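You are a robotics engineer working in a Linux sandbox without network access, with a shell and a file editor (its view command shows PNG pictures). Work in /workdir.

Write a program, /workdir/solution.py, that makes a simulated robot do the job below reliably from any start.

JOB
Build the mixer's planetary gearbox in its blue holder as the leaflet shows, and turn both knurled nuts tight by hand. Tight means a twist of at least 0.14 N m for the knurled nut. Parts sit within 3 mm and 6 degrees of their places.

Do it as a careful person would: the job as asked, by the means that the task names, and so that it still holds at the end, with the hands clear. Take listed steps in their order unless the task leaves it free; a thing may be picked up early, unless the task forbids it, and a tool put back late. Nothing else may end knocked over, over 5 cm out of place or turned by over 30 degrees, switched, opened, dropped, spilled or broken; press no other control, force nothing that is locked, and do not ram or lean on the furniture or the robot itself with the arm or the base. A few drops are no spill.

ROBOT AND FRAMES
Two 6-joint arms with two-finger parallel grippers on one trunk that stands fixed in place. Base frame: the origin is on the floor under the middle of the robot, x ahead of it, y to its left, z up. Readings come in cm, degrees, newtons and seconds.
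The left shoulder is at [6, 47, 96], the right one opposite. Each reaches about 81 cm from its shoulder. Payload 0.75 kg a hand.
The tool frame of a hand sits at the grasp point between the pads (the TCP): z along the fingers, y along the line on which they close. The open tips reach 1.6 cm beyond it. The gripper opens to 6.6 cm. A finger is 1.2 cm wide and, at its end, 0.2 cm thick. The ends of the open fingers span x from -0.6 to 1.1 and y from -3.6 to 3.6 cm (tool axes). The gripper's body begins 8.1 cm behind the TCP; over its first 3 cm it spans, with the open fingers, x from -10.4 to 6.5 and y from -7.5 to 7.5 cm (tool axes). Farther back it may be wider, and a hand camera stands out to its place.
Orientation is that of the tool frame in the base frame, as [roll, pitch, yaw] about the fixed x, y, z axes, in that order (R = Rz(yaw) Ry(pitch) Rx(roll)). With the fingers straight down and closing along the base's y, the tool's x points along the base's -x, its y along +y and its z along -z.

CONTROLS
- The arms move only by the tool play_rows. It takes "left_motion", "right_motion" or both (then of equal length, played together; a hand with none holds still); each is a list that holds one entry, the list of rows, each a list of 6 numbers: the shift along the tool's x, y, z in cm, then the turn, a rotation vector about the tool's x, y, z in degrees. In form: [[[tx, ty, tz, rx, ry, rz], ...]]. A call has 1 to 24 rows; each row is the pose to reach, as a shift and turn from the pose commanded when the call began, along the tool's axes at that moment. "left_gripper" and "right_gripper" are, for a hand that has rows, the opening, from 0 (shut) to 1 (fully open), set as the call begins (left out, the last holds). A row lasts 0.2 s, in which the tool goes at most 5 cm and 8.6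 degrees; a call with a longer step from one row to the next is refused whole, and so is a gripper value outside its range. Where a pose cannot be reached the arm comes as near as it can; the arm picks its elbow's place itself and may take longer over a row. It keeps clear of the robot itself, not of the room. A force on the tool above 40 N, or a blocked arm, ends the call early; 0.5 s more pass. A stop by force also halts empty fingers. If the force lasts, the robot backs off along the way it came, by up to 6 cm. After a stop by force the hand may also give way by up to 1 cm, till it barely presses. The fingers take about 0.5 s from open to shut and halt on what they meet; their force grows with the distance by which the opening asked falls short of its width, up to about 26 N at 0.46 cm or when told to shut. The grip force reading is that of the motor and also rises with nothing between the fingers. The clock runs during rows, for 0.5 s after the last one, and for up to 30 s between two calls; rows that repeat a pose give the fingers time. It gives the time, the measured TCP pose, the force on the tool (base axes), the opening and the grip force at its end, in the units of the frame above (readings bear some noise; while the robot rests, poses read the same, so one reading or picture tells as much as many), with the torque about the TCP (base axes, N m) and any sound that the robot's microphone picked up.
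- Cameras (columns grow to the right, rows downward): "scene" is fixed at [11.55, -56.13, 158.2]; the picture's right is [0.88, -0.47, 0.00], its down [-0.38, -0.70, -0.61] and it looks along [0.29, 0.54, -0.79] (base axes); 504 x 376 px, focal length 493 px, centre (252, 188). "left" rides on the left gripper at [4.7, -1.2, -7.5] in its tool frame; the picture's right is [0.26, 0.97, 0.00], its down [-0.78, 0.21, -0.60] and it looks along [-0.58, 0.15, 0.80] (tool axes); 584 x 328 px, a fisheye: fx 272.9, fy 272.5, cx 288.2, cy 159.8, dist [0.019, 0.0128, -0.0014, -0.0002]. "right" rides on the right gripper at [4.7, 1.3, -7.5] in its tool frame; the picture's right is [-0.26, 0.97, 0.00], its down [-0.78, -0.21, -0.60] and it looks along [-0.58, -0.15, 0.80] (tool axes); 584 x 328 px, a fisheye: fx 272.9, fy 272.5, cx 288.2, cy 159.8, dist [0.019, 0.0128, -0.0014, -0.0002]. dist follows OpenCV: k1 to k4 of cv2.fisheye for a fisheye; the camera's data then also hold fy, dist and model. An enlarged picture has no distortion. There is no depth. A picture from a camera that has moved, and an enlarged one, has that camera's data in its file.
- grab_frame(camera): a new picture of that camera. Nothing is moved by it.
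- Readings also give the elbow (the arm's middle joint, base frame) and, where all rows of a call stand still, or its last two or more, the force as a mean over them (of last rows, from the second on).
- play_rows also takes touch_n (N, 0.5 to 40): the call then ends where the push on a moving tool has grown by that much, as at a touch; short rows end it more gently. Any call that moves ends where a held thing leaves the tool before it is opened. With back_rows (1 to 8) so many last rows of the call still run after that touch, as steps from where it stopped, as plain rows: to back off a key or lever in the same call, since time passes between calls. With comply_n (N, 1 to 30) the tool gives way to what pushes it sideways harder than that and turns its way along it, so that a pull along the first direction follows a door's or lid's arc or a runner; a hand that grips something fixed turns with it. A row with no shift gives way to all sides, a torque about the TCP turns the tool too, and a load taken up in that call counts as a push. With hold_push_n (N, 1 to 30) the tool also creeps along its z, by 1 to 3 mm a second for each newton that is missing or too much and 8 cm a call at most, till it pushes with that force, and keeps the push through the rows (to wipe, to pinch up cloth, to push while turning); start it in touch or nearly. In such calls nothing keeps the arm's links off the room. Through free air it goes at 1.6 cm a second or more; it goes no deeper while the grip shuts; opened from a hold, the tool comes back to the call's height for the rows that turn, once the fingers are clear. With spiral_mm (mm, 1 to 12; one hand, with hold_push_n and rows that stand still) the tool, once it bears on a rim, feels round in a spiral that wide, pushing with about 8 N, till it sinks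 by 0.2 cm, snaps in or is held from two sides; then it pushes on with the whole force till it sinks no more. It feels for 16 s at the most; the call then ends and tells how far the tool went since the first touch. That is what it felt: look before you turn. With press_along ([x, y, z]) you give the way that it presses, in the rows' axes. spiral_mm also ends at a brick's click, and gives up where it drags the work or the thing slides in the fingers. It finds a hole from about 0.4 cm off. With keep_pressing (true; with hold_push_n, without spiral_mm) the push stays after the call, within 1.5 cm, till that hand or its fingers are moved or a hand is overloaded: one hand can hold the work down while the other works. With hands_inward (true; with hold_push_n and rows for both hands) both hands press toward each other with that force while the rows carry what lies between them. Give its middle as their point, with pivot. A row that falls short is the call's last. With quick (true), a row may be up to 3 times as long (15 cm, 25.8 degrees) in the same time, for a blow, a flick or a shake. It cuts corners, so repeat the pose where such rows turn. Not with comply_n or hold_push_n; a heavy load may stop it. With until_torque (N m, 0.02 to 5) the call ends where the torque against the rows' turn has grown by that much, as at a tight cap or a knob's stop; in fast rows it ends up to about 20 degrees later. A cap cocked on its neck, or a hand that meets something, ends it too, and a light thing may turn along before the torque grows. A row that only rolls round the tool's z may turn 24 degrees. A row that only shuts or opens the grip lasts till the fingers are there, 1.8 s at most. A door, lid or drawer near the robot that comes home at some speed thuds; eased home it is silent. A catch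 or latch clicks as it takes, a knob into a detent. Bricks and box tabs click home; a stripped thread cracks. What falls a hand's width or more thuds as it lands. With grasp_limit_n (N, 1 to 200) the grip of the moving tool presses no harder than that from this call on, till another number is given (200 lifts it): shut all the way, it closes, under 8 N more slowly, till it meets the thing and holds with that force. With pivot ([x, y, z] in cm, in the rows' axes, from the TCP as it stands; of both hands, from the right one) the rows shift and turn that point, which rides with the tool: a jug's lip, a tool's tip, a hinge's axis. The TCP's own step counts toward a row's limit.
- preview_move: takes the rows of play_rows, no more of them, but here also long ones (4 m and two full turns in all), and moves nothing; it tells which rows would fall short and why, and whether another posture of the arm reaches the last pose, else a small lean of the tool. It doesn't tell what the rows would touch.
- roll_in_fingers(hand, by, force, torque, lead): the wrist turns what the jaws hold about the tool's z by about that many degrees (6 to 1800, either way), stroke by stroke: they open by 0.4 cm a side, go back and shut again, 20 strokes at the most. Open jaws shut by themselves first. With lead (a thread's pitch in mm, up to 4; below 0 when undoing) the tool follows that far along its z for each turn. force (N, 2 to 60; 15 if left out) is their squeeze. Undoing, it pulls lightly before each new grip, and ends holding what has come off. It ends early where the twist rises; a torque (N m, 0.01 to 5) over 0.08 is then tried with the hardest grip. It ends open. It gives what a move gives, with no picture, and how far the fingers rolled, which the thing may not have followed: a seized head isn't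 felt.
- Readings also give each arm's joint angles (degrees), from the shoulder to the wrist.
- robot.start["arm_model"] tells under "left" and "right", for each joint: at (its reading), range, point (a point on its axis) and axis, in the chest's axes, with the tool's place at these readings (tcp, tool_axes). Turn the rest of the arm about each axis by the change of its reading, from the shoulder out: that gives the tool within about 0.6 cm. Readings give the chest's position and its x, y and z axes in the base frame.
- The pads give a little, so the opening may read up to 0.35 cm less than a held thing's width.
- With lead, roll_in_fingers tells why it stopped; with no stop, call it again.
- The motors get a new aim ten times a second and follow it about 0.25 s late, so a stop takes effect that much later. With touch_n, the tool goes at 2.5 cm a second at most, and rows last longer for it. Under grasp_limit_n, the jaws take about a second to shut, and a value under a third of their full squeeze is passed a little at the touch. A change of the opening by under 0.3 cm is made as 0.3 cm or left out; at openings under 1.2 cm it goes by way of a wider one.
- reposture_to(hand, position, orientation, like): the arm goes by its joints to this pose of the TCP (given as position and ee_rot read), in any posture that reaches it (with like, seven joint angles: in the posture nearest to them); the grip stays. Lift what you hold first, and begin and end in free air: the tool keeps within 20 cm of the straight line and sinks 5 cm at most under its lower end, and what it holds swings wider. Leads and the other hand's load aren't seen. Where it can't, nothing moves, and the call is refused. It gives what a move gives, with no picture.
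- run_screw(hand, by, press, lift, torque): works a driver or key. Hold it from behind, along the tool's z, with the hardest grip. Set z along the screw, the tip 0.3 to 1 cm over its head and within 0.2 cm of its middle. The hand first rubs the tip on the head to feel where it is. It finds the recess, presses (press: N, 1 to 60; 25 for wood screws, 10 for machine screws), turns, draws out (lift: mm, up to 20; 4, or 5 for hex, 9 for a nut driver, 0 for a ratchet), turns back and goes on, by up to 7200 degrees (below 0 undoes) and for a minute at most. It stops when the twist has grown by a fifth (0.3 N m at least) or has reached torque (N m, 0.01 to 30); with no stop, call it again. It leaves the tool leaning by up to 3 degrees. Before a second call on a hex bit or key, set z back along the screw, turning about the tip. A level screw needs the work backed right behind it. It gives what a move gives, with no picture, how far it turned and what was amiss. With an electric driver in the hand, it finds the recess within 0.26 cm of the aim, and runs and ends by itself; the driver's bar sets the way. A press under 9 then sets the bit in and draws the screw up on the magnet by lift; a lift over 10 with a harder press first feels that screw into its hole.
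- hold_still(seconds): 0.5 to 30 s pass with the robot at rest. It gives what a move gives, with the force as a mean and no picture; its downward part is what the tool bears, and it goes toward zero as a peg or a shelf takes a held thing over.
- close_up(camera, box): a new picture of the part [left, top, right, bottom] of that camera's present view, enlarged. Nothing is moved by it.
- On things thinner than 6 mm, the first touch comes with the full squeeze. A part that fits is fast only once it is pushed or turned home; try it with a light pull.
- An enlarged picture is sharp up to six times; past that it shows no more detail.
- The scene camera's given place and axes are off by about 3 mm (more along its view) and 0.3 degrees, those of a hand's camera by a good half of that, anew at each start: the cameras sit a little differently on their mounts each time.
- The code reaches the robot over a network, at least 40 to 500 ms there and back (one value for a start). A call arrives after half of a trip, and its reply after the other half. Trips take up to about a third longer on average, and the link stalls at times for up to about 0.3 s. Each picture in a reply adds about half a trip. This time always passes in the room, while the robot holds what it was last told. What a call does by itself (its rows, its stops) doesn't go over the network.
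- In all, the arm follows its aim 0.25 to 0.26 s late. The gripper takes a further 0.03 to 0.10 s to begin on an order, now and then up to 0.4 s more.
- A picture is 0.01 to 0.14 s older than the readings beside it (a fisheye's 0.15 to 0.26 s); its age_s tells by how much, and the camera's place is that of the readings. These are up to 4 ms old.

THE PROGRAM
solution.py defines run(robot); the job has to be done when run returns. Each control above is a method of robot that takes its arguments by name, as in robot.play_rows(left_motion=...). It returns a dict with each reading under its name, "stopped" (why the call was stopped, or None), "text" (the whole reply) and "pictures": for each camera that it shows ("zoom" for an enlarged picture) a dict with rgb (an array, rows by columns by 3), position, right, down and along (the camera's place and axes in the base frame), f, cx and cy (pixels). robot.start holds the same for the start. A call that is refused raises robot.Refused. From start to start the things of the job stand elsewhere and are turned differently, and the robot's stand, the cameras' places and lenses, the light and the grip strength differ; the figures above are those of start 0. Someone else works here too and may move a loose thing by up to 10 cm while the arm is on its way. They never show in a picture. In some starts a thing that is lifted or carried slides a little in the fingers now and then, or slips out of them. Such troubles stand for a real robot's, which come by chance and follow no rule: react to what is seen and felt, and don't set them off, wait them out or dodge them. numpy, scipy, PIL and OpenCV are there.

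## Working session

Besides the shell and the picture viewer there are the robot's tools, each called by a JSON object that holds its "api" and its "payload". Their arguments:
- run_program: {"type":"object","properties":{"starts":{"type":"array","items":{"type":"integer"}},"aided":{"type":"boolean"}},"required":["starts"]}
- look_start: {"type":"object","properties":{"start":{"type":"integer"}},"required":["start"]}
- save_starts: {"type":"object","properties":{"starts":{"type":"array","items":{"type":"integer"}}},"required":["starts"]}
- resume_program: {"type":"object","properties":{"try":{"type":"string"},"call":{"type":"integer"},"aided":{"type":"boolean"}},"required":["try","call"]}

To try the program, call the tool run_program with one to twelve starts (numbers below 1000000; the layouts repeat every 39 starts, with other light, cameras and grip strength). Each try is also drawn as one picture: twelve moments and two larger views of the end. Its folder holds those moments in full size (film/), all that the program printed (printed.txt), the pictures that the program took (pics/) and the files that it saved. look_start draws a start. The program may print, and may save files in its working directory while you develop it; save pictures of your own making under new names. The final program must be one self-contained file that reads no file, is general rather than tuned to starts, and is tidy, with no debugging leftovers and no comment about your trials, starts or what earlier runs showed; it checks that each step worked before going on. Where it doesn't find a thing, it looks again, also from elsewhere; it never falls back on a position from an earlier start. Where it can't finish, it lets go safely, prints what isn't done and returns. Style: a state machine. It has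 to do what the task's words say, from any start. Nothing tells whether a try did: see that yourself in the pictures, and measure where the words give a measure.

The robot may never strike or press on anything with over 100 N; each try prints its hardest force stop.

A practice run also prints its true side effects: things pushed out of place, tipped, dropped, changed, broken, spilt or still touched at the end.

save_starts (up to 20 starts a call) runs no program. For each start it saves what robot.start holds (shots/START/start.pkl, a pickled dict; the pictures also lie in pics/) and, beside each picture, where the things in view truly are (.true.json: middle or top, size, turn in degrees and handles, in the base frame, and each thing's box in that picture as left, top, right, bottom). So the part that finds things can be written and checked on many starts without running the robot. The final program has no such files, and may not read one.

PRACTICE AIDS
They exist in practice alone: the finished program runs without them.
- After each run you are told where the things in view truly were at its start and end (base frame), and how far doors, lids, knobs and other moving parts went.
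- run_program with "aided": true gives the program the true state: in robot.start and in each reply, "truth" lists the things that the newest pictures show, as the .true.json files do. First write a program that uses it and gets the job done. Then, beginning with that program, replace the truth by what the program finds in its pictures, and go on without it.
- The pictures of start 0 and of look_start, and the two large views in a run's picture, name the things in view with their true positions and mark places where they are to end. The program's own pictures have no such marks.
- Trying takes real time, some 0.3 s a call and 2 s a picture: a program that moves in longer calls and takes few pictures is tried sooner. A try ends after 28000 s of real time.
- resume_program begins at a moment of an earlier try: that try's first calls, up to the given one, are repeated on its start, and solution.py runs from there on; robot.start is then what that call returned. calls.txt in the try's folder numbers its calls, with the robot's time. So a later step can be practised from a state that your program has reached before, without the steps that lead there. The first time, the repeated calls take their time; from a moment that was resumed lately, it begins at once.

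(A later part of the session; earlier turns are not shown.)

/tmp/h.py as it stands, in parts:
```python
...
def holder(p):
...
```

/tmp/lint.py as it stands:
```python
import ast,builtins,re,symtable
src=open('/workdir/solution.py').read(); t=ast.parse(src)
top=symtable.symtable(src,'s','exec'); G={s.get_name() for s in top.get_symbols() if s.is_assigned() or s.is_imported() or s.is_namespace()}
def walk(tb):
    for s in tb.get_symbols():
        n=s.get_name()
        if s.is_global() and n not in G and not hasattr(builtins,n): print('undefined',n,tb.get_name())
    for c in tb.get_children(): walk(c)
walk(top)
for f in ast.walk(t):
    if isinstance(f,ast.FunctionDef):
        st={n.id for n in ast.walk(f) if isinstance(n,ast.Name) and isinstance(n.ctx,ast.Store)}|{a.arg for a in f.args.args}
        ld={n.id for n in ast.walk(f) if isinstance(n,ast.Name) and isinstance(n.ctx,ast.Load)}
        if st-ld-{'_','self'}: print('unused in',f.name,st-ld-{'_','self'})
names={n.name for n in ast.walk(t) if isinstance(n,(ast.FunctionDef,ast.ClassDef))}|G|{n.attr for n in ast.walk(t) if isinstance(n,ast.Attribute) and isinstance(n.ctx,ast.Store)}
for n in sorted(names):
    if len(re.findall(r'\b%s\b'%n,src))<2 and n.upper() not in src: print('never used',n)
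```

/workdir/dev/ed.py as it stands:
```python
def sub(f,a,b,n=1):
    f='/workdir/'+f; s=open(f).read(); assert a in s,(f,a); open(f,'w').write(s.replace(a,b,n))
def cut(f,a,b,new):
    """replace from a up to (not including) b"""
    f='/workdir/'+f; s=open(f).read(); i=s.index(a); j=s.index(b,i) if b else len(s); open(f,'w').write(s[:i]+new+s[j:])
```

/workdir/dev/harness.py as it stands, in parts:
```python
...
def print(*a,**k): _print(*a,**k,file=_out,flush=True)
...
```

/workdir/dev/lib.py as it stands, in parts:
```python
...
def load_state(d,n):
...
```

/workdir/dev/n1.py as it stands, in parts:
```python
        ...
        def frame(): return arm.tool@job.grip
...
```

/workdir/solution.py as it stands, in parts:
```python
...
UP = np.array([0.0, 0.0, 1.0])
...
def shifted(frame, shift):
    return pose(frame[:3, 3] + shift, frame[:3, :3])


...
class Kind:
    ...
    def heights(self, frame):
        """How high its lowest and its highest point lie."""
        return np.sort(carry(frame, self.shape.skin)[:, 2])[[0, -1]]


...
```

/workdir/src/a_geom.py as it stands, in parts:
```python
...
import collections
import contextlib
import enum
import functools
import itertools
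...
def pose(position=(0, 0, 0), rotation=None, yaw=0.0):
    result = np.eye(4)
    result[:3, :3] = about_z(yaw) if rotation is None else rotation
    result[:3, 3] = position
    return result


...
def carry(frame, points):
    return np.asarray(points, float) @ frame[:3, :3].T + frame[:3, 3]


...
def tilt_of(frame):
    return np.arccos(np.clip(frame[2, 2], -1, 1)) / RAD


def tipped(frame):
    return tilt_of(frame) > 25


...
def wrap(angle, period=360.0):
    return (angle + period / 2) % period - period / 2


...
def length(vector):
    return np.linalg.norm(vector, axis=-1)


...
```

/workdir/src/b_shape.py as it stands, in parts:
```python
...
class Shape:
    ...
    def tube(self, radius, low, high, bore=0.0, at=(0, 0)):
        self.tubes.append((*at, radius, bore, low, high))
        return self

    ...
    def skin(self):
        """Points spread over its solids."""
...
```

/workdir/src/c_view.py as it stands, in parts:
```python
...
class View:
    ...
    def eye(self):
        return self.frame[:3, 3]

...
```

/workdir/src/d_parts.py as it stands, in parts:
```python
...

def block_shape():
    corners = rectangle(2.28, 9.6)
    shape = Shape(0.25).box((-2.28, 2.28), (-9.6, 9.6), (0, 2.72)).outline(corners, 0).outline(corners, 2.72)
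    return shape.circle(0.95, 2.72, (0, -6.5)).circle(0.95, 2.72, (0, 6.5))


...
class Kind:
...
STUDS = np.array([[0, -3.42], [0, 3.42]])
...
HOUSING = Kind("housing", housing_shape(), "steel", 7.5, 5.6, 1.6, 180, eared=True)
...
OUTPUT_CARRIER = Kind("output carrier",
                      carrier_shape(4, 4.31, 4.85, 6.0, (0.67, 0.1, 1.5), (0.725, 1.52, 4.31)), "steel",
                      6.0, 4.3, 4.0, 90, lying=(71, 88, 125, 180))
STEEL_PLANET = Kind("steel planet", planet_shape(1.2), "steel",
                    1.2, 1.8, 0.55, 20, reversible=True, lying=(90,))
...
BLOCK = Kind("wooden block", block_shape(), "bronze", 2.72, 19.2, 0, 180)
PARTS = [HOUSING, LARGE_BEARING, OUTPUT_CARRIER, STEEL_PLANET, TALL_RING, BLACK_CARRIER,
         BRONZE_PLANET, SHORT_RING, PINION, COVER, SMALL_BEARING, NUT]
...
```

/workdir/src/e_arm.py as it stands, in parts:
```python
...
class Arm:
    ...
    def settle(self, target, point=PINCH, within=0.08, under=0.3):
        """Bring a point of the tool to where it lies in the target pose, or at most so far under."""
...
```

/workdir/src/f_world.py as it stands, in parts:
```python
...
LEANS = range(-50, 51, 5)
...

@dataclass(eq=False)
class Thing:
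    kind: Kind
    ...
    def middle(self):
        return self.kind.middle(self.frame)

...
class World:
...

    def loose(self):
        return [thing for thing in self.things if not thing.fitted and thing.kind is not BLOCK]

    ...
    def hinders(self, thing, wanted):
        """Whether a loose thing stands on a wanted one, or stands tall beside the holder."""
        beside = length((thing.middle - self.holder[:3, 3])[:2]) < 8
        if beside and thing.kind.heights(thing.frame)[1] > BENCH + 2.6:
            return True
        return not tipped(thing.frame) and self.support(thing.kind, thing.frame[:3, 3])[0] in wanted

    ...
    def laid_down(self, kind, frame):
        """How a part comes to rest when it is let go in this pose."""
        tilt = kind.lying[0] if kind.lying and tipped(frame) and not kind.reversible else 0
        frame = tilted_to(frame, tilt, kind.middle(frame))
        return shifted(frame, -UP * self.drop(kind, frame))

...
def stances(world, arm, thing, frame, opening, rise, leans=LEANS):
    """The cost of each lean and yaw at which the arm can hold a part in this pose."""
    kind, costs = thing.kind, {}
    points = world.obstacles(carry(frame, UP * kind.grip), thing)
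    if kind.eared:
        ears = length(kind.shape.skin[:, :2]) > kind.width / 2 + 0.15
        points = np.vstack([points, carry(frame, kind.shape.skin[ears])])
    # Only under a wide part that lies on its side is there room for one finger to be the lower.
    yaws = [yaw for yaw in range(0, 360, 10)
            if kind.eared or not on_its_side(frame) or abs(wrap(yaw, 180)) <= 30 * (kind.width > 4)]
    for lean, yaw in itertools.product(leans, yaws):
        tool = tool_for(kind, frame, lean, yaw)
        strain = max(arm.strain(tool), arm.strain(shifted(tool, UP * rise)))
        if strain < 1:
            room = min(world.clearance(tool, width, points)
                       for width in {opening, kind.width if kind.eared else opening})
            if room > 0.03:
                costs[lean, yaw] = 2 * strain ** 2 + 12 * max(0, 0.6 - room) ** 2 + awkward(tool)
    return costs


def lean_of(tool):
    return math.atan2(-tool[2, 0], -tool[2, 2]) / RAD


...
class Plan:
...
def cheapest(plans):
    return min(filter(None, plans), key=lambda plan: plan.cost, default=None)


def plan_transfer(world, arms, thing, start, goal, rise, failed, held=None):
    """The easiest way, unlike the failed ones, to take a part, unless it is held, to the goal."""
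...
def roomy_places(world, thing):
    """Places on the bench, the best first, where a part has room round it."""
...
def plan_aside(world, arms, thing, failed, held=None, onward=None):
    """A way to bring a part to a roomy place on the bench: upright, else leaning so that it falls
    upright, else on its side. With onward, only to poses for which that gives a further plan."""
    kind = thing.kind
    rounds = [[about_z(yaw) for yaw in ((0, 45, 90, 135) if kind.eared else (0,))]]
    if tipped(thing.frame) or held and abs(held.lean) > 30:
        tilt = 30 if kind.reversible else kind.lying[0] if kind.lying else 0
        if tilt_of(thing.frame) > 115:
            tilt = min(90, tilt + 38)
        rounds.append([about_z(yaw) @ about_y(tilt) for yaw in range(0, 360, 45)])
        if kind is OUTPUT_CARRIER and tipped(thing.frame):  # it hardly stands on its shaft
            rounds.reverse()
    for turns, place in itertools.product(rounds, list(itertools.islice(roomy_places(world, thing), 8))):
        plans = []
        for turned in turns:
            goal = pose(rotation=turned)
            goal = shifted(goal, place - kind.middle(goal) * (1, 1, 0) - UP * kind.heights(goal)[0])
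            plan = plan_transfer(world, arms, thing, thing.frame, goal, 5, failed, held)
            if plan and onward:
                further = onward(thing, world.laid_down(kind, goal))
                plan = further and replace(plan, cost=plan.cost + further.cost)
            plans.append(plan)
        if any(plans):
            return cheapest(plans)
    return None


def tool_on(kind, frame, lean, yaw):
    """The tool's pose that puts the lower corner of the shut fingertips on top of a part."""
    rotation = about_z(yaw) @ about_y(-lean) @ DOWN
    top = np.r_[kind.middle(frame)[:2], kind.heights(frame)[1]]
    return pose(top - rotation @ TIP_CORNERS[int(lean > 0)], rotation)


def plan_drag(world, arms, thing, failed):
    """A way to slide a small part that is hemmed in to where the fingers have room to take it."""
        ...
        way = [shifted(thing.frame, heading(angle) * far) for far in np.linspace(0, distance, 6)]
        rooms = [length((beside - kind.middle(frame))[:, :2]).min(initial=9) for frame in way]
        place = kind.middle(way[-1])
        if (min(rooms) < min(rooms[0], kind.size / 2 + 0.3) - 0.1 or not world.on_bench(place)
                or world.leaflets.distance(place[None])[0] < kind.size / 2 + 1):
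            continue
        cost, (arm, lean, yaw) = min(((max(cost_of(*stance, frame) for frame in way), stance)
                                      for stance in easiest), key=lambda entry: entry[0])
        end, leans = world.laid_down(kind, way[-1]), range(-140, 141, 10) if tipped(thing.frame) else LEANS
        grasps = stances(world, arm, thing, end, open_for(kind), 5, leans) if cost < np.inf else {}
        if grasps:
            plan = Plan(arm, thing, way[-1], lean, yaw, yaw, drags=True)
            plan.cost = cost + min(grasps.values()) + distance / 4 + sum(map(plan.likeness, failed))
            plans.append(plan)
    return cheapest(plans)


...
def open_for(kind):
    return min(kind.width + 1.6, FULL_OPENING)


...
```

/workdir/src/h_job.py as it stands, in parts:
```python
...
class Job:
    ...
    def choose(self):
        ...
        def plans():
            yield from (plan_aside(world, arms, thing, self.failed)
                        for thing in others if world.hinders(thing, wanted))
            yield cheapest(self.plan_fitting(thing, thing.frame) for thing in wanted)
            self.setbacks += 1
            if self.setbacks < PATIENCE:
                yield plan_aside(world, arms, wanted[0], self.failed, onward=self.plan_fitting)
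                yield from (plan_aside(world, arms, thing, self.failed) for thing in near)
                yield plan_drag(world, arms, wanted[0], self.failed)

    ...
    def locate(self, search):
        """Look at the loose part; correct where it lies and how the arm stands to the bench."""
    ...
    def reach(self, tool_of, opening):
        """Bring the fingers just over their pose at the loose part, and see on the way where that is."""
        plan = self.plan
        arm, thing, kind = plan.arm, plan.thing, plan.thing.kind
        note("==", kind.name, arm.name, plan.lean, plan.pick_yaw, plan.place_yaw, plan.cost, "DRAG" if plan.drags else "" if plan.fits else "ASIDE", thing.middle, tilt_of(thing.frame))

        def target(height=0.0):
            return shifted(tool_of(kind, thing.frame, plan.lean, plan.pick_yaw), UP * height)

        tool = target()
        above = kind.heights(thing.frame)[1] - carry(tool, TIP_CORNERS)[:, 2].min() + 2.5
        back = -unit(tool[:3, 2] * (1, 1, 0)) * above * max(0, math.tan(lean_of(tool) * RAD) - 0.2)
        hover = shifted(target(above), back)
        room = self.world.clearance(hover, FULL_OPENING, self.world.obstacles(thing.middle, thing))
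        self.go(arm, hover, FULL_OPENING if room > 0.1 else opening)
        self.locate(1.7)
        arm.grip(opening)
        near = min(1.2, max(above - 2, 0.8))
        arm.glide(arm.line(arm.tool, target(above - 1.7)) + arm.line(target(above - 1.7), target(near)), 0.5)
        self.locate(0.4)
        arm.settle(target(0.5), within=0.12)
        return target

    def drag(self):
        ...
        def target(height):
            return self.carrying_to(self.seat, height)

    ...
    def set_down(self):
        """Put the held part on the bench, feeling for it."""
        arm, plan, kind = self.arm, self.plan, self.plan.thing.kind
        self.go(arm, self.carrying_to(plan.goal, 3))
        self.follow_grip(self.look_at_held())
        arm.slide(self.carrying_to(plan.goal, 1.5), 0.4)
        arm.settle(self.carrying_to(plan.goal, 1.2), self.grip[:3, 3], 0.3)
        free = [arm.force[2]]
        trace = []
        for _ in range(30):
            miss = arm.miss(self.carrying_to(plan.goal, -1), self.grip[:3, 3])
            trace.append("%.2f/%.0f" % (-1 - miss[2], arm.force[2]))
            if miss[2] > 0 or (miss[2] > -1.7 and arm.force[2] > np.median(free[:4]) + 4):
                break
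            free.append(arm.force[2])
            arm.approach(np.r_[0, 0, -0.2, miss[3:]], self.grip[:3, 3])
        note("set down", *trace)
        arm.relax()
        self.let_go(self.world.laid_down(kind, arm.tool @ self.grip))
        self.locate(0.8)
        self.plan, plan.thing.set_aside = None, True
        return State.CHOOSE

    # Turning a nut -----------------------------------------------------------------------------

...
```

```bash
cd /workdir; cat > /tmp/ed2.py <<'P'
exec(open('/workdir/dev/ed.py').read())
W='src/f_world.py'; J='src/h_job.py'; D='src/d_parts.py'
sub('src/a_geom.py','import contextlib\n','import contextlib\nimport copy\n')
sub(D,'''def block_shape():''','''def gearbox_shape():
    """The room that the finished gearbox takes, in the holder's frame."""
    shape = Shape().tube(2.8, 3.8, 9.1).tube(1.5, 9.1, 10)
    for at in STUDS:
        shape.tube(0.62, 3.8, 9.9, at=at)
    return shape


def block_shape():''')
sub(D,'''STEEL_PLANET = Kind(''','''CARRIER_BY_SHAFT = replace(OUTPUT_CARRIER, width=1.45, grip=2.0)
STEEL_PLANET = Kind(''')
sub(D,'''PARTS = [HOUSING''','''GEARBOX = Kind("gearbox", gearbox_shape(), "steel", 10, 5.6, 0, 180)
PARTS = [HOUSING''')
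sub(W,'''    def loose(self):''','''    def finished(self):
        """The same bench with the whole gearbox standing in the holder."""
        later = copy.copy(self)
        later.things = [*self.things, Thing(GEARBOX, self.holder, fitted=True)]
        return later

    def loose(self):''')
sub(W,'''    if kind.eared:
        ears = length(kind.shape.skin[:, :2]) > kind.width / 2 + 0.15
        points = np.vstack([points, carry(frame, kind.shape.skin[ears])])
''','''    if kind.eared or kind is CARRIER_BY_SHAFT:
        wider = length(kind.shape.skin[:, :2]) > kind.width / 2 + 0.15
        points = np.vstack([points, carry(frame, kind.shape.skin[wider])])
''')
sub(W,'''abs(wrap(yaw, 180)) <= 30 * (kind.width > 4)]''','''abs(wrap(yaw, 180)) <= 30 * (kind.size > 4)]''')
sub(W,'''def lean_of(tool):''','''def grasp_cost(world, arms, thing, frame):
    """The cost of the easiest way to take a part in this pose."""
    leans = range(-140, 141, 10) if tipped(frame) else LEANS
    return min((cost for arm in arms for cost in
                stances(world, arm, thing, frame, open_for(thing.kind), 5, leans).values()), default=np.inf)


def hemmed_in(world, arms, thing):
    """Whether the gearbox, as it grows, would leave the fingers too little room at a part."""
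    if thing.set_aside or length((thing.middle - world.holder[:3, 3])[:2]) > 13:
        return False
    now, later = (grasp_cost(bench, arms, thing, thing.frame) for bench in (world, world.finished()))
    return later >= now + 2.5


def lean_of(tool):''')
cut(W,'''        end, leans = world.laid_down(kind, way[-1])''','''@dataclass
class Stroke''','''        if cost < np.inf:
            cost += grasp_cost(world.finished(), arms, thing, world.laid_down(kind, way[-1])) + distance / 4
        if cost < np.inf:
            plan = Plan(arm, thing, way[-1], lean, yaw, yaw, drags=True)
            plans.append(replace(plan, cost=cost + sum(map(plan.likeness, failed))))
    return cheapest(plans)


def plan_last_resort(world, arms, thing, failed):
    """A way to move a part that cannot be taken as usual: the output carrier by its shaft, or a small
    part by sliding it."""
    if thing.kind is not OUTPUT_CARRIER:
        return plan_drag(world, arms, thing, failed)
    thing.kind = CARRIER_BY_SHAFT
    plan = plan_aside(world, arms, thing, failed)
    if plan is None:
        thing.kind = OUTPUT_CARRIER
    return plan


''')
sub(W,'''        if kind is OUTPUT_CARRIER and tipped(thing.frame):  # it hardly stands on its shaft''','''        if kind.shape is OUTPUT_CARRIER.shape and tipped(thing.frame):  # it hardly stands on its shaft''')
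sub(J,'''            yield from (plan_aside(world, arms, thing, self.failed)
                        for thing in others if world.hinders(thing, wanted))
''','''            for thing in others:
                first = not self.built and len(self.failed) < 4 and hemmed_in(world, arms, thing)
                if first or world.hinders(thing, wanted):
                    yield plan_aside(world, arms, thing, self.failed)
                if first:
                    yield plan_last_resort(world, arms, thing, self.failed)
''')
sub(J,'yield plan_drag(world, arms, wanted[0], self.failed)','yield plan_last_resort(world, arms, wanted[0], self.failed)')
sub(J,'''        self.plan, plan.thing.set_aside = None, True
''','''        self.plan, plan.thing.set_aside = None, True
        if kind is CARRIER_BY_SHAFT:
            plan.thing.kind = OUTPUT_CARRIER
''')
sub(J,'''        self.locate(0.4)
        arm.settle(target(0.5), within=0.12)
        return target
''','''        if opening:
            self.locate(0.4)
        arm.settle(target(0.5), within=0.12)
        return target
''')
P
python3 /tmp/ed2.py; U=3 ./mk harness n0 t1
grep -n "kind.size > 4\|kind.width > 4" src/*.py
cat > /tmp/hm.py <<'P'
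exec(open('/workdir/dev/lib.py').read())
import time
seen=set()
for d in sys.argv[1:]:
    fs=sorted(glob.glob(d+'/state_*'))
    if not fs: continue
    job=load_state(d,int(fs[0][-8:-4])); w=job.world
    if job.built: continue
    for a in job.arms: a.correction=np.eye(4)
    t0=time.time()
    for t in w.loose():
        if t.kind is not HOUSING and length((t.middle-w.holder[:3,3])[:2])<13:
            now,later=(grasp_cost(b,job.arms,t,t.frame) for b in (w,w.finished()))
            if later>=now+1:
                print(d[5:],t.kind.name,(t.middle-w.holder[:3,3]).round(1),'%.1f %.1f'%(now,later),end=' ')
                if hemmed_in(w,job.arms,t):
                    p=plan_aside(w,job.arms,t,[]); how='aside'
                    if not p: p=plan_last_resort(w,job.arms,t,[]); how='last'
                    print(how,p and (p.arm.name,p.lean,p.pick_yaw,p.place_yaw,round(float(p.cost),1),p.goal[:3,3].round(1),round(tilt_of(p.goal))),end='')
                print()
    print(d[5:],'%.0fs'%(time.time()-t0))
P
(python3 /tmp/hm.py runs/058_start60 runs/058_start21 runs/057_start2[0234] > /tmp/o1 2>&1 &  python3 /tmp/hm.py runs/057_start2[567] runs/051_* runs/048* > /tmp/o2 2>&1; wait); cat /tmp/o1 /tmp/o2
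```

```text
src/f_world.py:229:            if kind.eared or not on_its_side(frame) or abs(wrap(yaw, 180)) <= 30 * (kind.size > 4)]
src/f_world.py:360:    if kind.size > 4 or top > BENCH + 2.9:
058_start60 output carrier [ 7.2 -5.5  1.6] inf inf last ('right', -110, 200, 170, 8.6, array([40.1, 10. , 74.6]), 71)
058_start60 15s
058_start21 output carrier [ 7.  -5.4  1.7] inf inf last ('right', -105, 200, 180, 2.6, array([ 51.6, -31.5,  74.6]), 71)
058_start21 17s
057_start20 output carrier [4.1 2.2 3.6] 0.2 2.8 aside ('right', -15, 210, 0, 0.3, array([ 39.9, -30.4,  74. ]), 0)
057_start20 7s
057_start22 output carrier [ 7.1 -4.7  1.6] 1.1 6.2 aside ('right', -95, 200, 180, 1.4, array([ 37.7, -31.9,  74.6]), 71)
057_start22 6s
057_start23 2s
057_start24 3s
057_start25 4s
057_start26 1s
057_start27 small bearing [ 5.3 -5.2  0.3] inf inf last ('right', 25, 60, 60, 3.9, array([56.8, -7.4, 74. ]), 0)
057_start27 7s
051_start118 motor pinion [ 6.2 -0.1  1.9] 0.2 inf aside ('right', -20, 190, 270, 0.4, array([30.5, 11.1, 74. ]), 0)
051_start118 5s
051_start119 1s
051_start120 3s
051_start121 4s
051_start122 3s
051_start127 2s
051_start129 4s
051_start46 5s
048_start117 3s
048_start172 6s
048_start46 5s
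048_start84 3s
048_start87 4s
048_start92 large bearing [6.5 2.1 0.4] 0.1 1.8 
048_start92 4s
048_start93 3s
048_start95 motor pinion [1.5 4.2 2.5] 0.2 inf aside ('right', -20, 270, 0, 0.4, array([ 40.9, -32.3,  74. ]), 0)
048_start95 7s
```

```bash
cd /workdir; cat > /tmp/ed3.py <<'P'
exec(open('/workdir/dev/ed.py').read())
W='src/f_world.py'
cut(W,'''    for turns, place in itertools.product(rounds, list(''','''def tool_on(''','''
    def plan_to(place, turned):
        goal = pose(rotation=turned)
        goal = shifted(goal, place - kind.middle(goal) * (1, 1, 0) - UP * kind.heights(goal)[0])
        plan = plan_transfer(world, arms, thing, thing.frame, goal, 5, failed, held)
        if plan and onward:
            further = onward(thing, world.laid_down(kind, goal))
            return further and replace(plan, cost=plan.cost + further.cost)
        return plan

    places, easiest = list(itertools.islice(roomy_places(world, thing), 8)), None
    for turns in rounds:
        for count, place in enumerate(places):
            easiest = cheapest([easiest, *(plan_to(place, turned) for turned in turns)])
            if easiest and easiest.cost < 3 + 1.5 * count:
                break
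        if easiest:
            break
    return easiest


''')
P
python3 /tmp/ed3.py; sed -n '/^def plan_aside/,/^@dataclass/p' src/f_world.py; ./mk; python3 /tmp/lint.py;  python3 /tmp/hm.py runs/058_start60 runs/057_start22; ./mk harness n0 t1; tail -3 solution.py
```

```text
def plan_aside(world, arms, thing, failed, held=None, onward=None):
    """A way to bring a part to a roomy place on the bench: upright, else leaning so that it falls
    upright, else on its side. With onward, only to poses for which that gives a further plan."""
    kind = thing.kind
    rounds = [[about_z(yaw) for yaw in ((0, 45, 90, 135) if kind.eared else (0,))]]
    if tipped(thing.frame) or held and abs(held.lean) > 30:
        tilt = 30 if kind.reversible else kind.lying[0] if kind.lying else 0
        if tilt_of(thing.frame) > 115:
            tilt = min(90, tilt + 38)
        rounds.append([about_z(yaw) @ about_y(tilt) for yaw in range(0, 360, 45)])
        if kind.shape is OUTPUT_CARRIER.shape and tipped(thing.frame):  # it hardly stands on its shaft
            rounds.reverse()

    def plan_to(place, turned):
        goal = pose(rotation=turned)
        goal = shifted(goal, place - kind.middle(goal) * (1, 1, 0) - UP * kind.heights(goal)[0])
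        plan = plan_transfer(world, arms, thing, thing.frame, goal, 5, failed, held)
        if plan and onward:
            further = onward(thing, world.laid_down(kind, goal))
            return further and replace(plan, cost=plan.cost + further.cost)
        return plan

    places, easiest = list(itertools.islice(roomy_places(world, thing), 8)), None
    for turns in rounds:
        for count, place in enumerate(places):
            easiest = cheapest([easiest, *(plan_to(place, turned) for turned in turns)])
            if easiest and easiest.cost < 3 + 1.5 * count:
                break
        if easiest:
            break
    return easiest


def tool_on(kind, frame, lean, yaw):
    """The tool's pose that puts the lower corner of the shut fingertips on top of a part."""
    rotation = about_z(yaw) @ about_y(-lean) @ DOWN
    top = np.r_[kind.middle(frame)[:2], kind.heights(frame)[1]]
    return pose(top - rotation @ TIP_CORNERS[int(lean > 0)], rotation)


def plan_drag(world, arms, thing, failed):
    """A way to slide a small part that is hemmed in to where the fingers have room to take it."""
    kind, plans = thing.kind, []
    bottom, top = kind.heights(thing.frame)
    if kind.size > 4 or top > BENCH + 2.9:
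        return None
    points = world.obstacles(np.r_[thing.middle[:2], top], thing)
    beside = points[(points[:, 2] > bottom + 0.2) & (points[:, 2] < top + 1)]

    def cost_of(arm, lean, yaw, frame):
        tool = tool_on(kind, frame, lean, yaw)
        strain = max(arm.strain(tool), arm.strain(shifted(tool, UP * 5)))
        room = world.clearance(shifted(tool, -UP * 0.2), 0, points) if strain < 1 else 0
        return 2 * strain ** 2 + 12 * max(0, 0.8 - room) ** 2 + awkward(tool) if room > 0.1 else np.inf

    costs = {stance: cost_of(*stance, thing.frame)
             for stance in itertools.product(arms, LEANS, range(0, 360, 10))}
    easiest = sorted(costs, key=costs.get)[:20]
    for angle, distance in itertools.product(np.arange(0.0, 360, 20), (3, 5)):
        way = [shifted(thing.frame, heading(angle) * far) for far in np.linspace(0, distance, 6)]
        rooms = [length((beside - kind.middle(frame))[:, :2]).min(initial=9) for frame in way]
        place = kind.middle(way[-1])
        if (min(rooms) < min(rooms[0], kind.size / 2 + 0.3) - 0.1 or not world.on_bench(place)
                or world.leaflets.distance(place[None])[0] < kind.size / 2 + 1):
            continue
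        cost, (arm, lean, yaw) = min(((max(cost_of(*stance, frame) for frame in way), stance)
                                      for stance in easiest), key=lambda entry: entry[0])
        if cost < np.inf:
            cost += grasp_cost(world.finished(), arms, thing, world.laid_down(kind, way[-1])) + distance / 4
        if cost < np.inf:
            plan = Plan(arm, thing, way[-1], lean, yaw, yaw, drags=True)
            plans.append(replace(plan, cost=cost + sum(map(plan.likeness, failed))))
    return cheapest(plans)


def plan_last_resort(world, arms, thing, failed):
    """A way to move a part that cannot be taken as usual: the output carrier by its shaft, or a small
    part by sliding it."""
    if thing.kind is not OUTPUT_CARRIER:
        return plan_drag(world, arms, thing, failed)
    thing.kind = CARRIER_BY_SHAFT
    plan = plan_aside(world, arms, thing, failed)
    if plan is None:
        thing.kind = OUTPUT_CARRIER
    return plan


@dataclass
058_start60 output carrier [ 7.2 -5.5  1.6] inf inf last ('right', -100, 200, 180, 2.7, array([ 52.1, -31.5,  74.6]), 71)
058_start60 16s
057_start22 output carrier [ 7.1 -4.7  1.6] 1.1 6.2 aside ('right', -95, 200, 180, 1.4, array([ 37.7, -31.9,  74.6]), 71)
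057_start22 6s
    except Stop: pass
    except Exception: traceback.print_exc()
    finally: _print('built',len(job.built),job.doubts); dump(job)
```

{"api": "run_program", "payload": {"starts": [99,28,29,30,31,32,33,34], "aided": false}}

```text
start 99: the program ran to its end; ended at 2749 s after 1521 calls; force stops 0; side effects: none; picture: runs/059_start99/film.png
truly, at the start (base frame, cm): gearbox housing middle [38.9, 2.6, 77.8], turned 4.0 degrees; large ball bearing middle [74.2, 28.6, 74.4], turned -7.0 degrees; output carrier middle [62.1, -5.0, 75.6], turned -86.0 degrees; black planet carrier middle [60.5, -21.2, 77.3], turned -92.0 degrees; motor pinion middle [36.8, -23.8, 75.9], turned 144.0 degrees; steel planet gear middle [41.6, -14.4, 74.6], turned -77.0 degrees; steel planet gear middle [43.1, -22.3, 74.6], turned -69.0 degrees; steel planet gear middle [52.1, -16.3, 74.6], turned -70.0 degrees; steel planet gear middle [43.9, -29.8, 74.6], turned -70.0 degrees; bronze planet gear middle [44.0, -3.6, 74.5], turned 88.0 degrees; bronze planet gear middle [41.4, -9.1, 74.5], turned -104.0 degrees; bronze planet gear middle [51.7, -20.9, 74.5], turned -98.0 degrees; tall black ring gear middle [45.5, 21.0, 75.0], turned -35.0 degrees; short bronze ring gear middle [57.1, 15.1, 74.7], turned 41.0 degrees; gearbox end cover middle [58.7, 27.9, 74.8], turned -90.0 degrees; small ball bearing middle [49.0, 9.0, 74.4], turned 169.0 degrees
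truly, at the end (base frame, cm): gearbox housing middle [55.1, 0.5, 80.2], turned -92.0 degrees; large ball bearing middle [55.1, 0.5, 78.5], turned -58.0 degrees; output carrier middle [55.1, 0.5, 77.8], turned -62.0 degrees; motor pinion middle [55.1, 0.5, 83.3], turned -8.0 degrees; steel planet gear middle [54.5, 1.8, 80.3], turned 0.0 degrees; bronze planet gear middle [54.5, -0.8, 81.9], turned 112.0 degrees; bronze planet gear middle [56.6, 0.7, 81.9], turned 13.0 degrees; tall black ring gear middle [55.1, 0.5, 80.0], turned 88.0 degrees; short bronze ring gear middle [55.1, 0.5, 81.7], turned 88.0 degrees; gearbox end cover middle [55.1, 0.5, 83.2], turned -93.0 degrees; small ball bearing middle [55.1, 0.5, 83.7], turned -114.0 degrees; knurled nut middle [55.2, 3.9, 84.2], turned 132.0 degrees; knurled nut middle [55.0, -2.8, 84.2], turned -53.0 degrees; orange ring middle [35.6, 48.5, 74.7], turned -90.0 degrees; black end plate middle [43.1, -48.0, 74.6], turned -90.0 degrees; cracked buffer ring middle [46.6, 48.5, 74.7], turned -90.0 degrees
built 18 []
real 3408 s, cpu 350 s, calls 1521

start 28: the program ran to its end; ended at 2730 s after 1384 calls; force stops 0; side effects: none; picture: runs/059_start28/film.png
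truly, at the start (base frame, cm): gearbox housing middle [39.0, 7.5, 77.8], turned -175.0 degrees; large ball bearing middle [53.2, 14.2, 74.4], turned -130.0 degrees; output carrier middle [45.4, -36.1, 77.0], turned 17.0 degrees; black planet carrier middle [54.9, -23.3, 77.3], turned -81.0 degrees; motor pinion middle [55.1, -34.6, 75.9], turned 36.0 degrees; steel planet gear middle [34.3, -11.6, 74.6], turned 76.0 degrees; steel planet gear middle [39.4, -24.1, 74.6], turned 59.0 degrees; steel planet gear middle [36.6, -27.9, 74.6], turned 5.0 degrees; steel planet gear middle [39.0, -32.7, 74.6], turned 18.0 degrees; bronze planet gear middle [39.6, -4.5, 74.5], turned -50.0 degrees; bronze planet gear middle [33.7, -3.6, 74.5], turned -119.0 degrees; bronze planet gear middle [39.2, -19.9, 74.5], turned -16.0 degrees; tall black ring gear middle [37.3, 24.7, 75.0], turned 73.0 degrees; short bronze ring gear middle [47.1, 25.0, 74.7], turned -74.0 degrees; gearbox end cover middle [60.6, 23.3, 74.8], turned -73.0 degrees; small ball bearing middle [33.8, -20.0, 74.4], turned 23.0 degrees
truly, at the end (base frame, cm): gearbox housing middle [50.1, -4.5, 80.2], turned -92.0 degrees; large ball bearing middle [50.1, -4.5, 78.5], turned -104.0 degrees; output carrier middle [50.1, -4.5, 77.8], turned -113.0 degrees; black planet carrier middle [50.0, -4.5, 80.9], turned 55.0 degrees; motor pinion middle [50.0, -4.5, 83.3], turned -94.0 degrees; steel planet gear middle [50.6, -3.1, 80.3], turned -70.0 degrees; steel planet gear middle [48.7, -3.9, 80.3], turned -102.0 degrees; steel planet gear middle [49.4, -5.8, 80.3], turned -82.0 degrees; steel planet gear middle [51.4, -5.1, 80.3], turned -119.0 degrees; bronze planet gear middle [50.6, -5.9, 81.9], turned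 56.0 degrees; bronze planet gear middle [50.8, -3.3, 81.9], turned 5.0 degrees; bronze planet gear middle [48.5, -4.4, 81.9], turned -174.0 degrees; tall black ring gear middle [50.1, -4.5, 80.0], turned -93.0 degrees; short bronze ring gear middle [50.1, -4.5, 81.7], turned 87.0 degrees; gearbox end cover middle [50.1, -4.5, 83.2], turned -93.0 degrees; small ball bearing middle [50.1, -4.5, 83.7], turned -131.0 degrees
built 18 []
real 3149 s, cpu 148 s, calls 1384

start 29: the program ran to its end; ended at 2457 s after 1531 calls; force stops 0; side effects: none; picture: runs/059_start29/film.png
truly, at the start (base frame, cm): gearbox housing middle [38.8, 14.7, 77.8], turned -1.0 degrees; large ball bearing middle [41.1, 22.4, 74.4], turned -136.0 degrees; output carrier middle [48.0, 7.9, 77.0], turned -79.0 degrees; black planet carrier middle [59.5, -14.6, 77.3], turned -97.0 degrees; motor pinion middle [40.4, -9.3, 75.9], turned 164.0 degrees; steel planet gear middle [41.8, -7.5, 74.6], turned 52.0 degrees; steel planet gear middle [41.7, -15.3, 74.6], turned 93.0 degrees; steel planet gear middle [38.1, -21.4, 74.6], turned -31.0 degrees; steel planet gear middle [51.8, -20.7, 74.6], turned -66.0 degrees; bronze planet gear middle [45.8, 2.6, 74.5], turned -94.0 degrees; bronze planet gear middle [46.9, -1.5, 74.5], turned -78.0 degrees; bronze planet gear middle [48.2, -6.3, 74.5], turned -113.0 degrees; tall black ring gear middle [43.9, 38.2, 75.0], turned -87.0 degrees; short bronze ring gear middle [56.9, 33.0, 74.7], turned 67.0 degrees; gearbox end cover middle [55.3, 16.7, 74.8], turned -174.0 degrees; small ball bearing middle [41.0, 1.4, 74.4], turned 31.0 degrees
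truly, at the end (base frame, cm): gearbox housing middle [55.1, 5.6, 80.2], turned 88.0 degrees; large ball bearing middle [55.1, 5.6, 78.5], turned 95.0 degrees; output carrier middle [55.1, 5.6, 77.8], turned -163.0 degrees; black planet carrier middle [55.1, 5.6, 80.9], turned -20.0 degrees; motor pinion middle [55.2, 5.6, 83.3], turned 172.0 degrees; steel planet gear middle [56.5, 6.0, 80.3], turned 59.0 degrees; steel planet gear middle [53.7, 5.2, 80.3], turned 99.0 degrees; steel planet gear middle [55.5, 4.2, 80.3], turned 140.0 degrees; steel planet gear middle [54.7, 7.0, 80.3], turned -24.0 degrees; bronze planet gear middle [54.0, 4.7, 81.9], turned -87.0 degrees; bronze planet gear middle [54.8, 7.1, 81.9], turned -98.0 degrees; bronze planet gear middle [56.5, 5.1, 81.9], turned -75.0 degrees; tall black ring gear middle [55.1, 5.5, 80.0], turned 87.0 degrees; short bronze ring gear middle [55.1, 5.5, 81.7], turned -92.0 degrees; gearbox end cover middle [55.2, 5.5, 83.2], turned -92.0 degrees; small ball bearing middle [55.1, 5.6, 83.7], turned 84.0 degrees
built 18 []
real 3052 s, cpu 173 s, calls 1531

start 30: the program ran to its end; ended at 2251 s after 1358 calls; force stops 0; side effects: none; picture: runs/059_start30/film.png
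truly, at the start (base frame, cm): gearbox housing middle [36.5, 6.6, 77.8], turned 89.0 degrees; large ball bearing middle [45.1, 6.0, 74.4], turned -18.0 degrees; output carrier middle [50.1, -35.2, 75.6], turned -144.0 degrees; black planet carrier middle [49.6, -23.8, 77.3], turned -90.0 degrees; motor pinion middle [28.2, -10.9, 75.9], turned -50.0 degrees; steel planet gear middle [39.2, -26.5, 74.6], turned 39.0 degrees; steel planet gear middle [27.9, -18.2, 74.6], turned 90.0 degrees; steel planet gear middle [30.6, -29.1, 74.6], turned 117.0 degrees; steel planet gear middle [34.2, -35.6, 74.6], turned 92.0 degrees; bronze planet gear middle [35.9, -7.4, 74.5], turned -74.0 degrees; bronze planet gear middle [34.1, -14.9, 74.5], turned -111.0 degrees; bronze planet gear middle [32.3, -22.6, 74.5], turned -69.0 degrees; tall black ring gear middle [31.9, 17.5, 75.0], turned -105.0 degrees; short bronze ring gear middle [41.4, 21.6, 74.7], turned -94.0 degrees; gearbox end cover middle [57.8, 28.3, 74.8], turned -125.0 degrees; small ball bearing middle [56.7, -27.8, 74.4], turned -73.0 degrees
truly, at the end (base frame, cm): gearbox housing middle [45.1, -4.5, 80.2], turned 88.0 degrees; large ball bearing middle [45.1, -4.5, 78.5], turned 30.0 degrees; black planet carrier middle [45.1, -4.5, 80.9], turned 100.0 degrees; motor pinion middle [45.1, -4.5, 83.3], turned 123.0 degrees; steel planet gear middle [46.4, -5.3, 80.3], turned -74.0 degrees; steel planet gear middle [45.9, -3.2, 80.3], turned -18.0 degrees; steel planet gear middle [44.3, -5.8, 80.3], turned 34.0 degrees; steel planet gear middle [43.9, -3.7, 80.3], turned -79.0 degrees; bronze planet gear middle [44.8, -3.0, 81.9], turned 113.0 degrees; bronze planet gear middle [43.9, -5.5, 81.9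], turned 37.0 degrees; bronze planet gear middle [46.4, -5.0, 81.9], turned 125.0 degrees; tall black ring gear middle [45.1, -4.5, 80.0], turned 88.0 degrees; short bronze ring gear middle [45.1, -4.5, 81.7], turned 88.0 degrees; gearbox end cover middle [45.1, -4.5, 83.2], turned 88.0 degrees; small ball bearing middle [45.1, -4.5, 83.7], turned -175.0 degrees; knurled nut middle [45.0, -7.9, 84.2], turned 140.0 degrees
built 18 []
real 2781 s, cpu 208 s, calls 1358

start 31: the program ran to its end; ended at 2209 s after 1277 calls; force stops 0; side effects: none; picture: runs/059_start31/film.png
truly, at the start (base frame, cm): gearbox housing middle [41.9, 24.3, 77.8], turned 111.0 degrees; large ball bearing middle [32.5, 15.1, 74.4], turned 140.0 degrees; output carrier middle [46.0, 5.7, 77.6], turned 176.0 degrees; black planet carrier middle [50.6, -12.9, 77.3], turned -88.0 degrees; motor pinion middle [33.8, 7.5, 75.9], turned 67.0 degrees; steel planet gear middle [34.7, -10.0, 74.6], turned 37.0 degrees; steel planet gear middle [45.2, -9.5, 74.6], turned -102.0 degrees; steel planet gear middle [34.5, -18.1, 74.6], turned -60.0 degrees; steel planet gear middle [37.5, -26.8, 74.6], turned 26.0 degrees; bronze planet gear middle [38.6, 13.2, 74.5], turned 132.0 degrees; bronze planet gear middle [32.1, 3.8, 74.5], turned 100.0 degrees; bronze planet gear middle [33.6, -1.0, 74.5], turned -69.0 degrees; tall black ring gear middle [31.4, 35.0, 75.0], turned -6.0 degrees; short bronze ring gear middle [41.6, 35.6, 74.7], turned -102.0 degrees; gearbox end cover middle [52.0, 39.0, 74.8], turned -102.0 degrees; small ball bearing middle [51.4, 20.3, 74.4], turned -36.0 degrees
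truly, at the end (base frame, cm): gearbox housing middle [45.1, 10.5, 80.2], turned -92.0 degrees; large ball bearing middle [45.1, 10.5, 78.5], turned -175.0 degrees; output carrier middle [45.1, 10.5, 77.8], turned -89.0 degrees; black planet carrier middle [45.2, 10.5, 80.9], turned 20.0 degrees; motor pinion middle [45.1, 10.6, 83.3], turned 99.0 degrees; steel planet gear middle [45.1, 12.0, 80.3], turned -59.0 degrees; steel planet gear middle [43.6, 10.5, 80.3], turned -73.0 degrees; steel planet gear middle [46.6, 10.5, 80.3], turned 108.0 degrees; steel planet gear middle [45.1, 9.0, 80.3], turned -99.0 degrees; bronze planet gear middle [44.0, 11.5, 81.9], turned -77.0 degrees; bronze planet gear middle [46.5, 11.0, 81.9], turned 81.0 degrees; bronze planet gear middle [44.9, 9.0, 81.9], turned -69.0 degrees; tall black ring gear middle [45.1, 10.5, 80.0], turned 87.0 degrees; short bronze ring gear middle [45.1, 10.5, 81.7], turned 87.0 degrees; gearbox end cover middle [45.1, 10.5, 83.2], turned -93.0 degrees; small ball bearing middle [45.1, 10.6, 83.7], turned -131.0 degrees
built 18 []
real 2663 s, cpu 174 s, calls 1277

start 32: the program ran to its end; ended at 2627 s after 1462 calls; force stops 0; side effects: none; picture: runs/059_start32/film.png
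truly, at the start (base frame, cm): gearbox housing middle [34.6, 10.5, 77.8], turned 155.0 degrees; large ball bearing middle [38.1, 31.0, 74.4], turned 174.0 degrees; output carrier middle [50.2, 3.9, 77.0], turned 100.0 degrees; black planet carrier middle [49.9, -20.1, 77.3], turned -94.0 degrees; motor pinion middle [56.0, -27.6, 75.9], turned 38.0 degrees; steel planet gear middle [32.1, -12.7, 74.6], turned 48.0 degrees; steel planet gear middle [32.9, -21.7, 74.6], turned 173.0 degrees; steel planet gear middle [29.0, -18.4, 74.6], turned 107.0 degrees; steel planet gear middle [36.1, -27.0, 74.6], turned -56.0 degrees; bronze planet gear middle [35.5, 0.7, 74.5], turned 30.0 degrees; bronze planet gear middle [37.5, -3.6, 74.5], turned -78.0 degrees; bronze planet gear middle [39.7, -13.8, 74.5], turned 95.0 degrees; tall black ring gear middle [34.7, 20.8, 75.0], turned 22.0 degrees; short bronze ring gear middle [49.0, 14.4, 74.7], turned -110.0 degrees; gearbox end cover middle [51.0, 28.4, 74.8], turned -105.0 degrees; small ball bearing middle [30.5, 2.0, 74.4], turned -156.0 degrees
truly, at the end (base frame, cm): gearbox housing middle [45.1, 0.5, 80.2], turned 88.0 degrees; large ball bearing middle [45.1, 0.6, 78.5], turned -85.0 degrees; output carrier middle [45.1, 0.6, 77.8], turned 174.0 degrees; black planet carrier middle [45.0, 0.5, 80.9], turned 84.0 degrees; motor pinion middle [45.1, 0.5, 83.3], turned 114.0 degrees; steel planet gear middle [46.5, 0.4, 80.3], turned -80.0 degrees; steel planet gear middle [44.9, -0.9, 80.3], turned 32.0 degrees; steel planet gear middle [45.2, 2.1, 80.3], turned -11.0 degrees; steel planet gear middle [43.6, 0.8, 80.3], turned 90.0 degrees; bronze planet gear middle [43.6, -0.1, 81.9], turned 65.0 degrees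; bronze planet gear middle [45.1, 2.0, 81.9], turned -119.0 degrees; bronze planet gear middle [46.2, -0.4, 81.9], turned -21.0 degrees; tall black ring gear middle [45.1, 0.5, 80.0], turned 87.0 degrees; short bronze ring gear middle [45.1, 0.5, 81.7], turned -93.0 degrees; gearbox end cover middle [45.1, 0.5, 83.2], turned -93.0 degrees; small ball bearing middle [45.1, 0.5, 83.7], turned -85.0 degrees
built 18 ['a nut showed a twist of only 0.14 N m when the fingers slipped']
real 3481 s, cpu 160 s, calls 1462

start 33: the program ran to its end; ended at 2376 s after 1375 calls; force stops 0; side effects: none; picture: runs/059_start33/film.png
truly, at the start (base frame, cm): gearbox housing middle [28.3, 2.4, 77.8], turned -137.0 degrees; large ball bearing middle [34.0, 14.2, 74.4], turned 150.0 degrees; output carrier middle [40.0, -20.4, 77.0], turned -165.0 degrees; black planet carrier middle [49.6, -18.8, 77.3], turned -90.0 degrees; motor pinion middle [56.5, -26.4, 75.9], turned -38.0 degrees; steel planet gear middle [33.3, -15.7, 74.6], turned -68.0 degrees; steel planet gear middle [35.7, -10.5, 74.6], turned -7.0 degrees; steel planet gear middle [31.7, -20.8, 74.6], turned 124.0 degrees; steel planet gear middle [32.0, -29.2, 74.6], turned 107.0 degrees; bronze planet gear middle [36.8, -1.2, 74.5], turned 117.0 degrees; bronze planet gear middle [31.0, -9.0, 74.5], turned -149.0 degrees; bronze planet gear middle [29.1, -13.1, 74.5], turned -99.0 degrees; tall black ring gear middle [33.7, 27.5, 75.0], turned 98.0 degrees; short bronze ring gear middle [44.5, 14.1, 74.7], turned -82.0 degrees; gearbox end cover middle [47.0, 24.5, 74.8], turned -78.0 degrees; small ball bearing middle [41.9, -30.2, 74.4], turned -56.0 degrees
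truly, at the end (base frame, cm): gearbox housing middle [45.1, 0.6, 80.2], turned -92.0 degrees; large ball bearing middle [45.1, 0.6, 78.5], turned -115.0 degrees; black planet carrier middle [45.0, 0.6, 80.9], turned 99.0 degrees; motor pinion middle [45.1, 0.5, 83.3], turned 82.0 degrees; bronze planet gear middle [43.9, -0.4, 81.9], turned -116.0 degrees; bronze planet gear middle [46.4, 0.0, 81.9], turned 57.0 degrees; bronze planet gear middle [44.8, 2.0, 81.9], turned 167.0 degrees; tall black ring gear middle [45.1, 0.6, 80.0], turned -92.0 degrees; short bronze ring gear middle [45.1, 0.6, 81.7], turned -93.0 degrees; gearbox end cover middle [45.1, 0.6, 83.2], turned -93.0 degrees; small ball bearing middle [45.1, 0.6, 83.7], turned -165.0 degrees; knurled nut middle [45.2, 3.9, 84.2], turned -10.0 degrees; knurled nut middle [45.0, -2.8, 84.2], turned -159.0 degrees; black end plate middle [33.1, -48.0, 74.6], turned -90.0 degrees; motor cylinder middle [42.1, -47.5, 76.0], turned -90.0 degrees; yellow scrap tray middle [47.1, 48.0, 75.5], turned -90.0 degrees
built 18 []
real 3016 s, cpu 334 s, calls 1375

start 34: the program ran to its end; ended at 2747 s after 1438 calls; force stops 0; side effects: none; picture: runs/059_start34/film.png
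truly, at the start (base frame, cm): gearbox housing middle [32.6, 13.3, 77.8], turned -167.0 degrees; large ball bearing middle [43.3, 15.0, 74.4], turned -132.0 degrees; output carrier middle [52.1, 3.5, 75.7], turned -70.0 degrees; black planet carrier middle [49.3, -12.2, 77.3], turned -92.0 degrees; motor pinion middle [58.2, -18.5, 75.9], turned -13.0 degrees; steel planet gear middle [32.3, -5.8, 74.6], turned -25.0 degrees; steel planet gear middle [33.6, -18.9, 74.6], turned 88.0 degrees; steel planet gear middle [30.7, -10.2, 74.6], turned -73.0 degrees; steel planet gear middle [37.7, -27.5, 74.6], turned -55.0 degrees; bronze planet gear middle [39.3, 5.9, 74.5], turned -102.0 degrees; bronze planet gear middle [32.3, 6.9, 74.5], turned -99.0 degrees; bronze planet gear middle [28.7, 1.9, 74.5], turned -85.0 degrees; tall black ring gear middle [34.6, 23.1, 75.0], turned -178.0 degrees; short bronze ring gear middle [43.5, 25.8, 74.7], turned -91.0 degrees; gearbox end cover middle [54.2, 34.8, 74.8], turned 18.0 degrees; small ball bearing middle [42.8, -20.9, 74.4], turned -164.0 degrees
truly, at the end (base frame, cm): gearbox housing middle [45.1, 5.5, 80.2], turned -92.0 degrees; motor pinion middle [45.0, 5.4, 83.3], turned 14.0 degrees; tall black ring gear middle [45.1, 5.5, 80.0], turned -93.0 degrees; short bronze ring gear middle [45.1, 5.5, 81.7], turned -93.0 degrees; gearbox end cover middle [45.1, 5.5, 83.2], turned 88.0 degrees; small ball bearing middle [45.0, 5.5, 83.7], turned 35.0 degrees; knurled nut middle [45.2, 8.9, 84.2], turned -32.0 degrees; knurled nut middle [45.0, 2.1, 84.2], turned 70.0 degrees; black end plate middle [33.1, -43.0, 74.6], turned -90.0 degrees; orange ring middle [25.6, 53.5, 74.7], turned -90.0 degrees; cracked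 buffer ring middle [36.6, 53.5, 74.7], turned -90.0 degrees; motor cylinder middle [42.1, -42.5, 76.0], turned -90.0 degrees; hammer nose barrel middle [36.6, 65.0, 80.4], turned -90.0 degrees; yellow scrap tray middle [47.1, 53.0, 75.5], turned -90.0 degrees; bronze end plate middle [50.9, -42.5, 74.6], turned -90.0 degrees; vane rack middle [41.6, -69.0, 74.9], turned -90.0 degrees
built 18 []
real 3102 s, cpu 256 s, calls 1438
```

```bash
cd /workdir; ls runs | tail -12; cat /tmp/e2.sh; cat mk
```

```text
058_start60
058_start63
058_start65
058_start66
059_start28
059_start29
059_start30
059_start31
059_start32
059_start33
059_start34
059_start99
#!/bin/sh
# troubles of a run
grep -a "^[a-z_]*: \|ASIDE\|BAD\|tight\|caught\|Not done\|not to be\|STOCK" $1/notes.txt | grep -av "head pan" | cut -c1-${2:-170}
#!/bin/sh
# mk [dev modules]   (R=run:call resumes from that checkpoint); no modules: the clean program
cd /workdir
if [ $# = 0 ]; then python3 - <<'P'
import glob,re
s='\n\n\n'.join(open(f).read().strip('\n') for f in sorted(glob.glob('src/*.py')))+'\n'
s=''.join(l for l in s.splitlines(True) if not l.lstrip().startswith(('note(','show_truth(','nut_truth(','trace ','trace.')))
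open('solution.py','w').write(s)
P
else (for f in src/*.py; do cat $f; printf '\n\n'; done; for f in "$@"; do cat dev/$f.py; done
if [ -n "$R" ]; then python3 - <<P
import glob,base64
r,c='$R'.split(':'); f=glob.glob('runs/%s*/state_%04d.pkl'%(r,int(c)))[0]
print('RESUME=%r'%base64.b64encode(open(f,'rb').read()))
P
fi; [ -n "$U" ] && echo "UPTO=$U") > solution.py; fi; python3 -m py_compile solution.py
```

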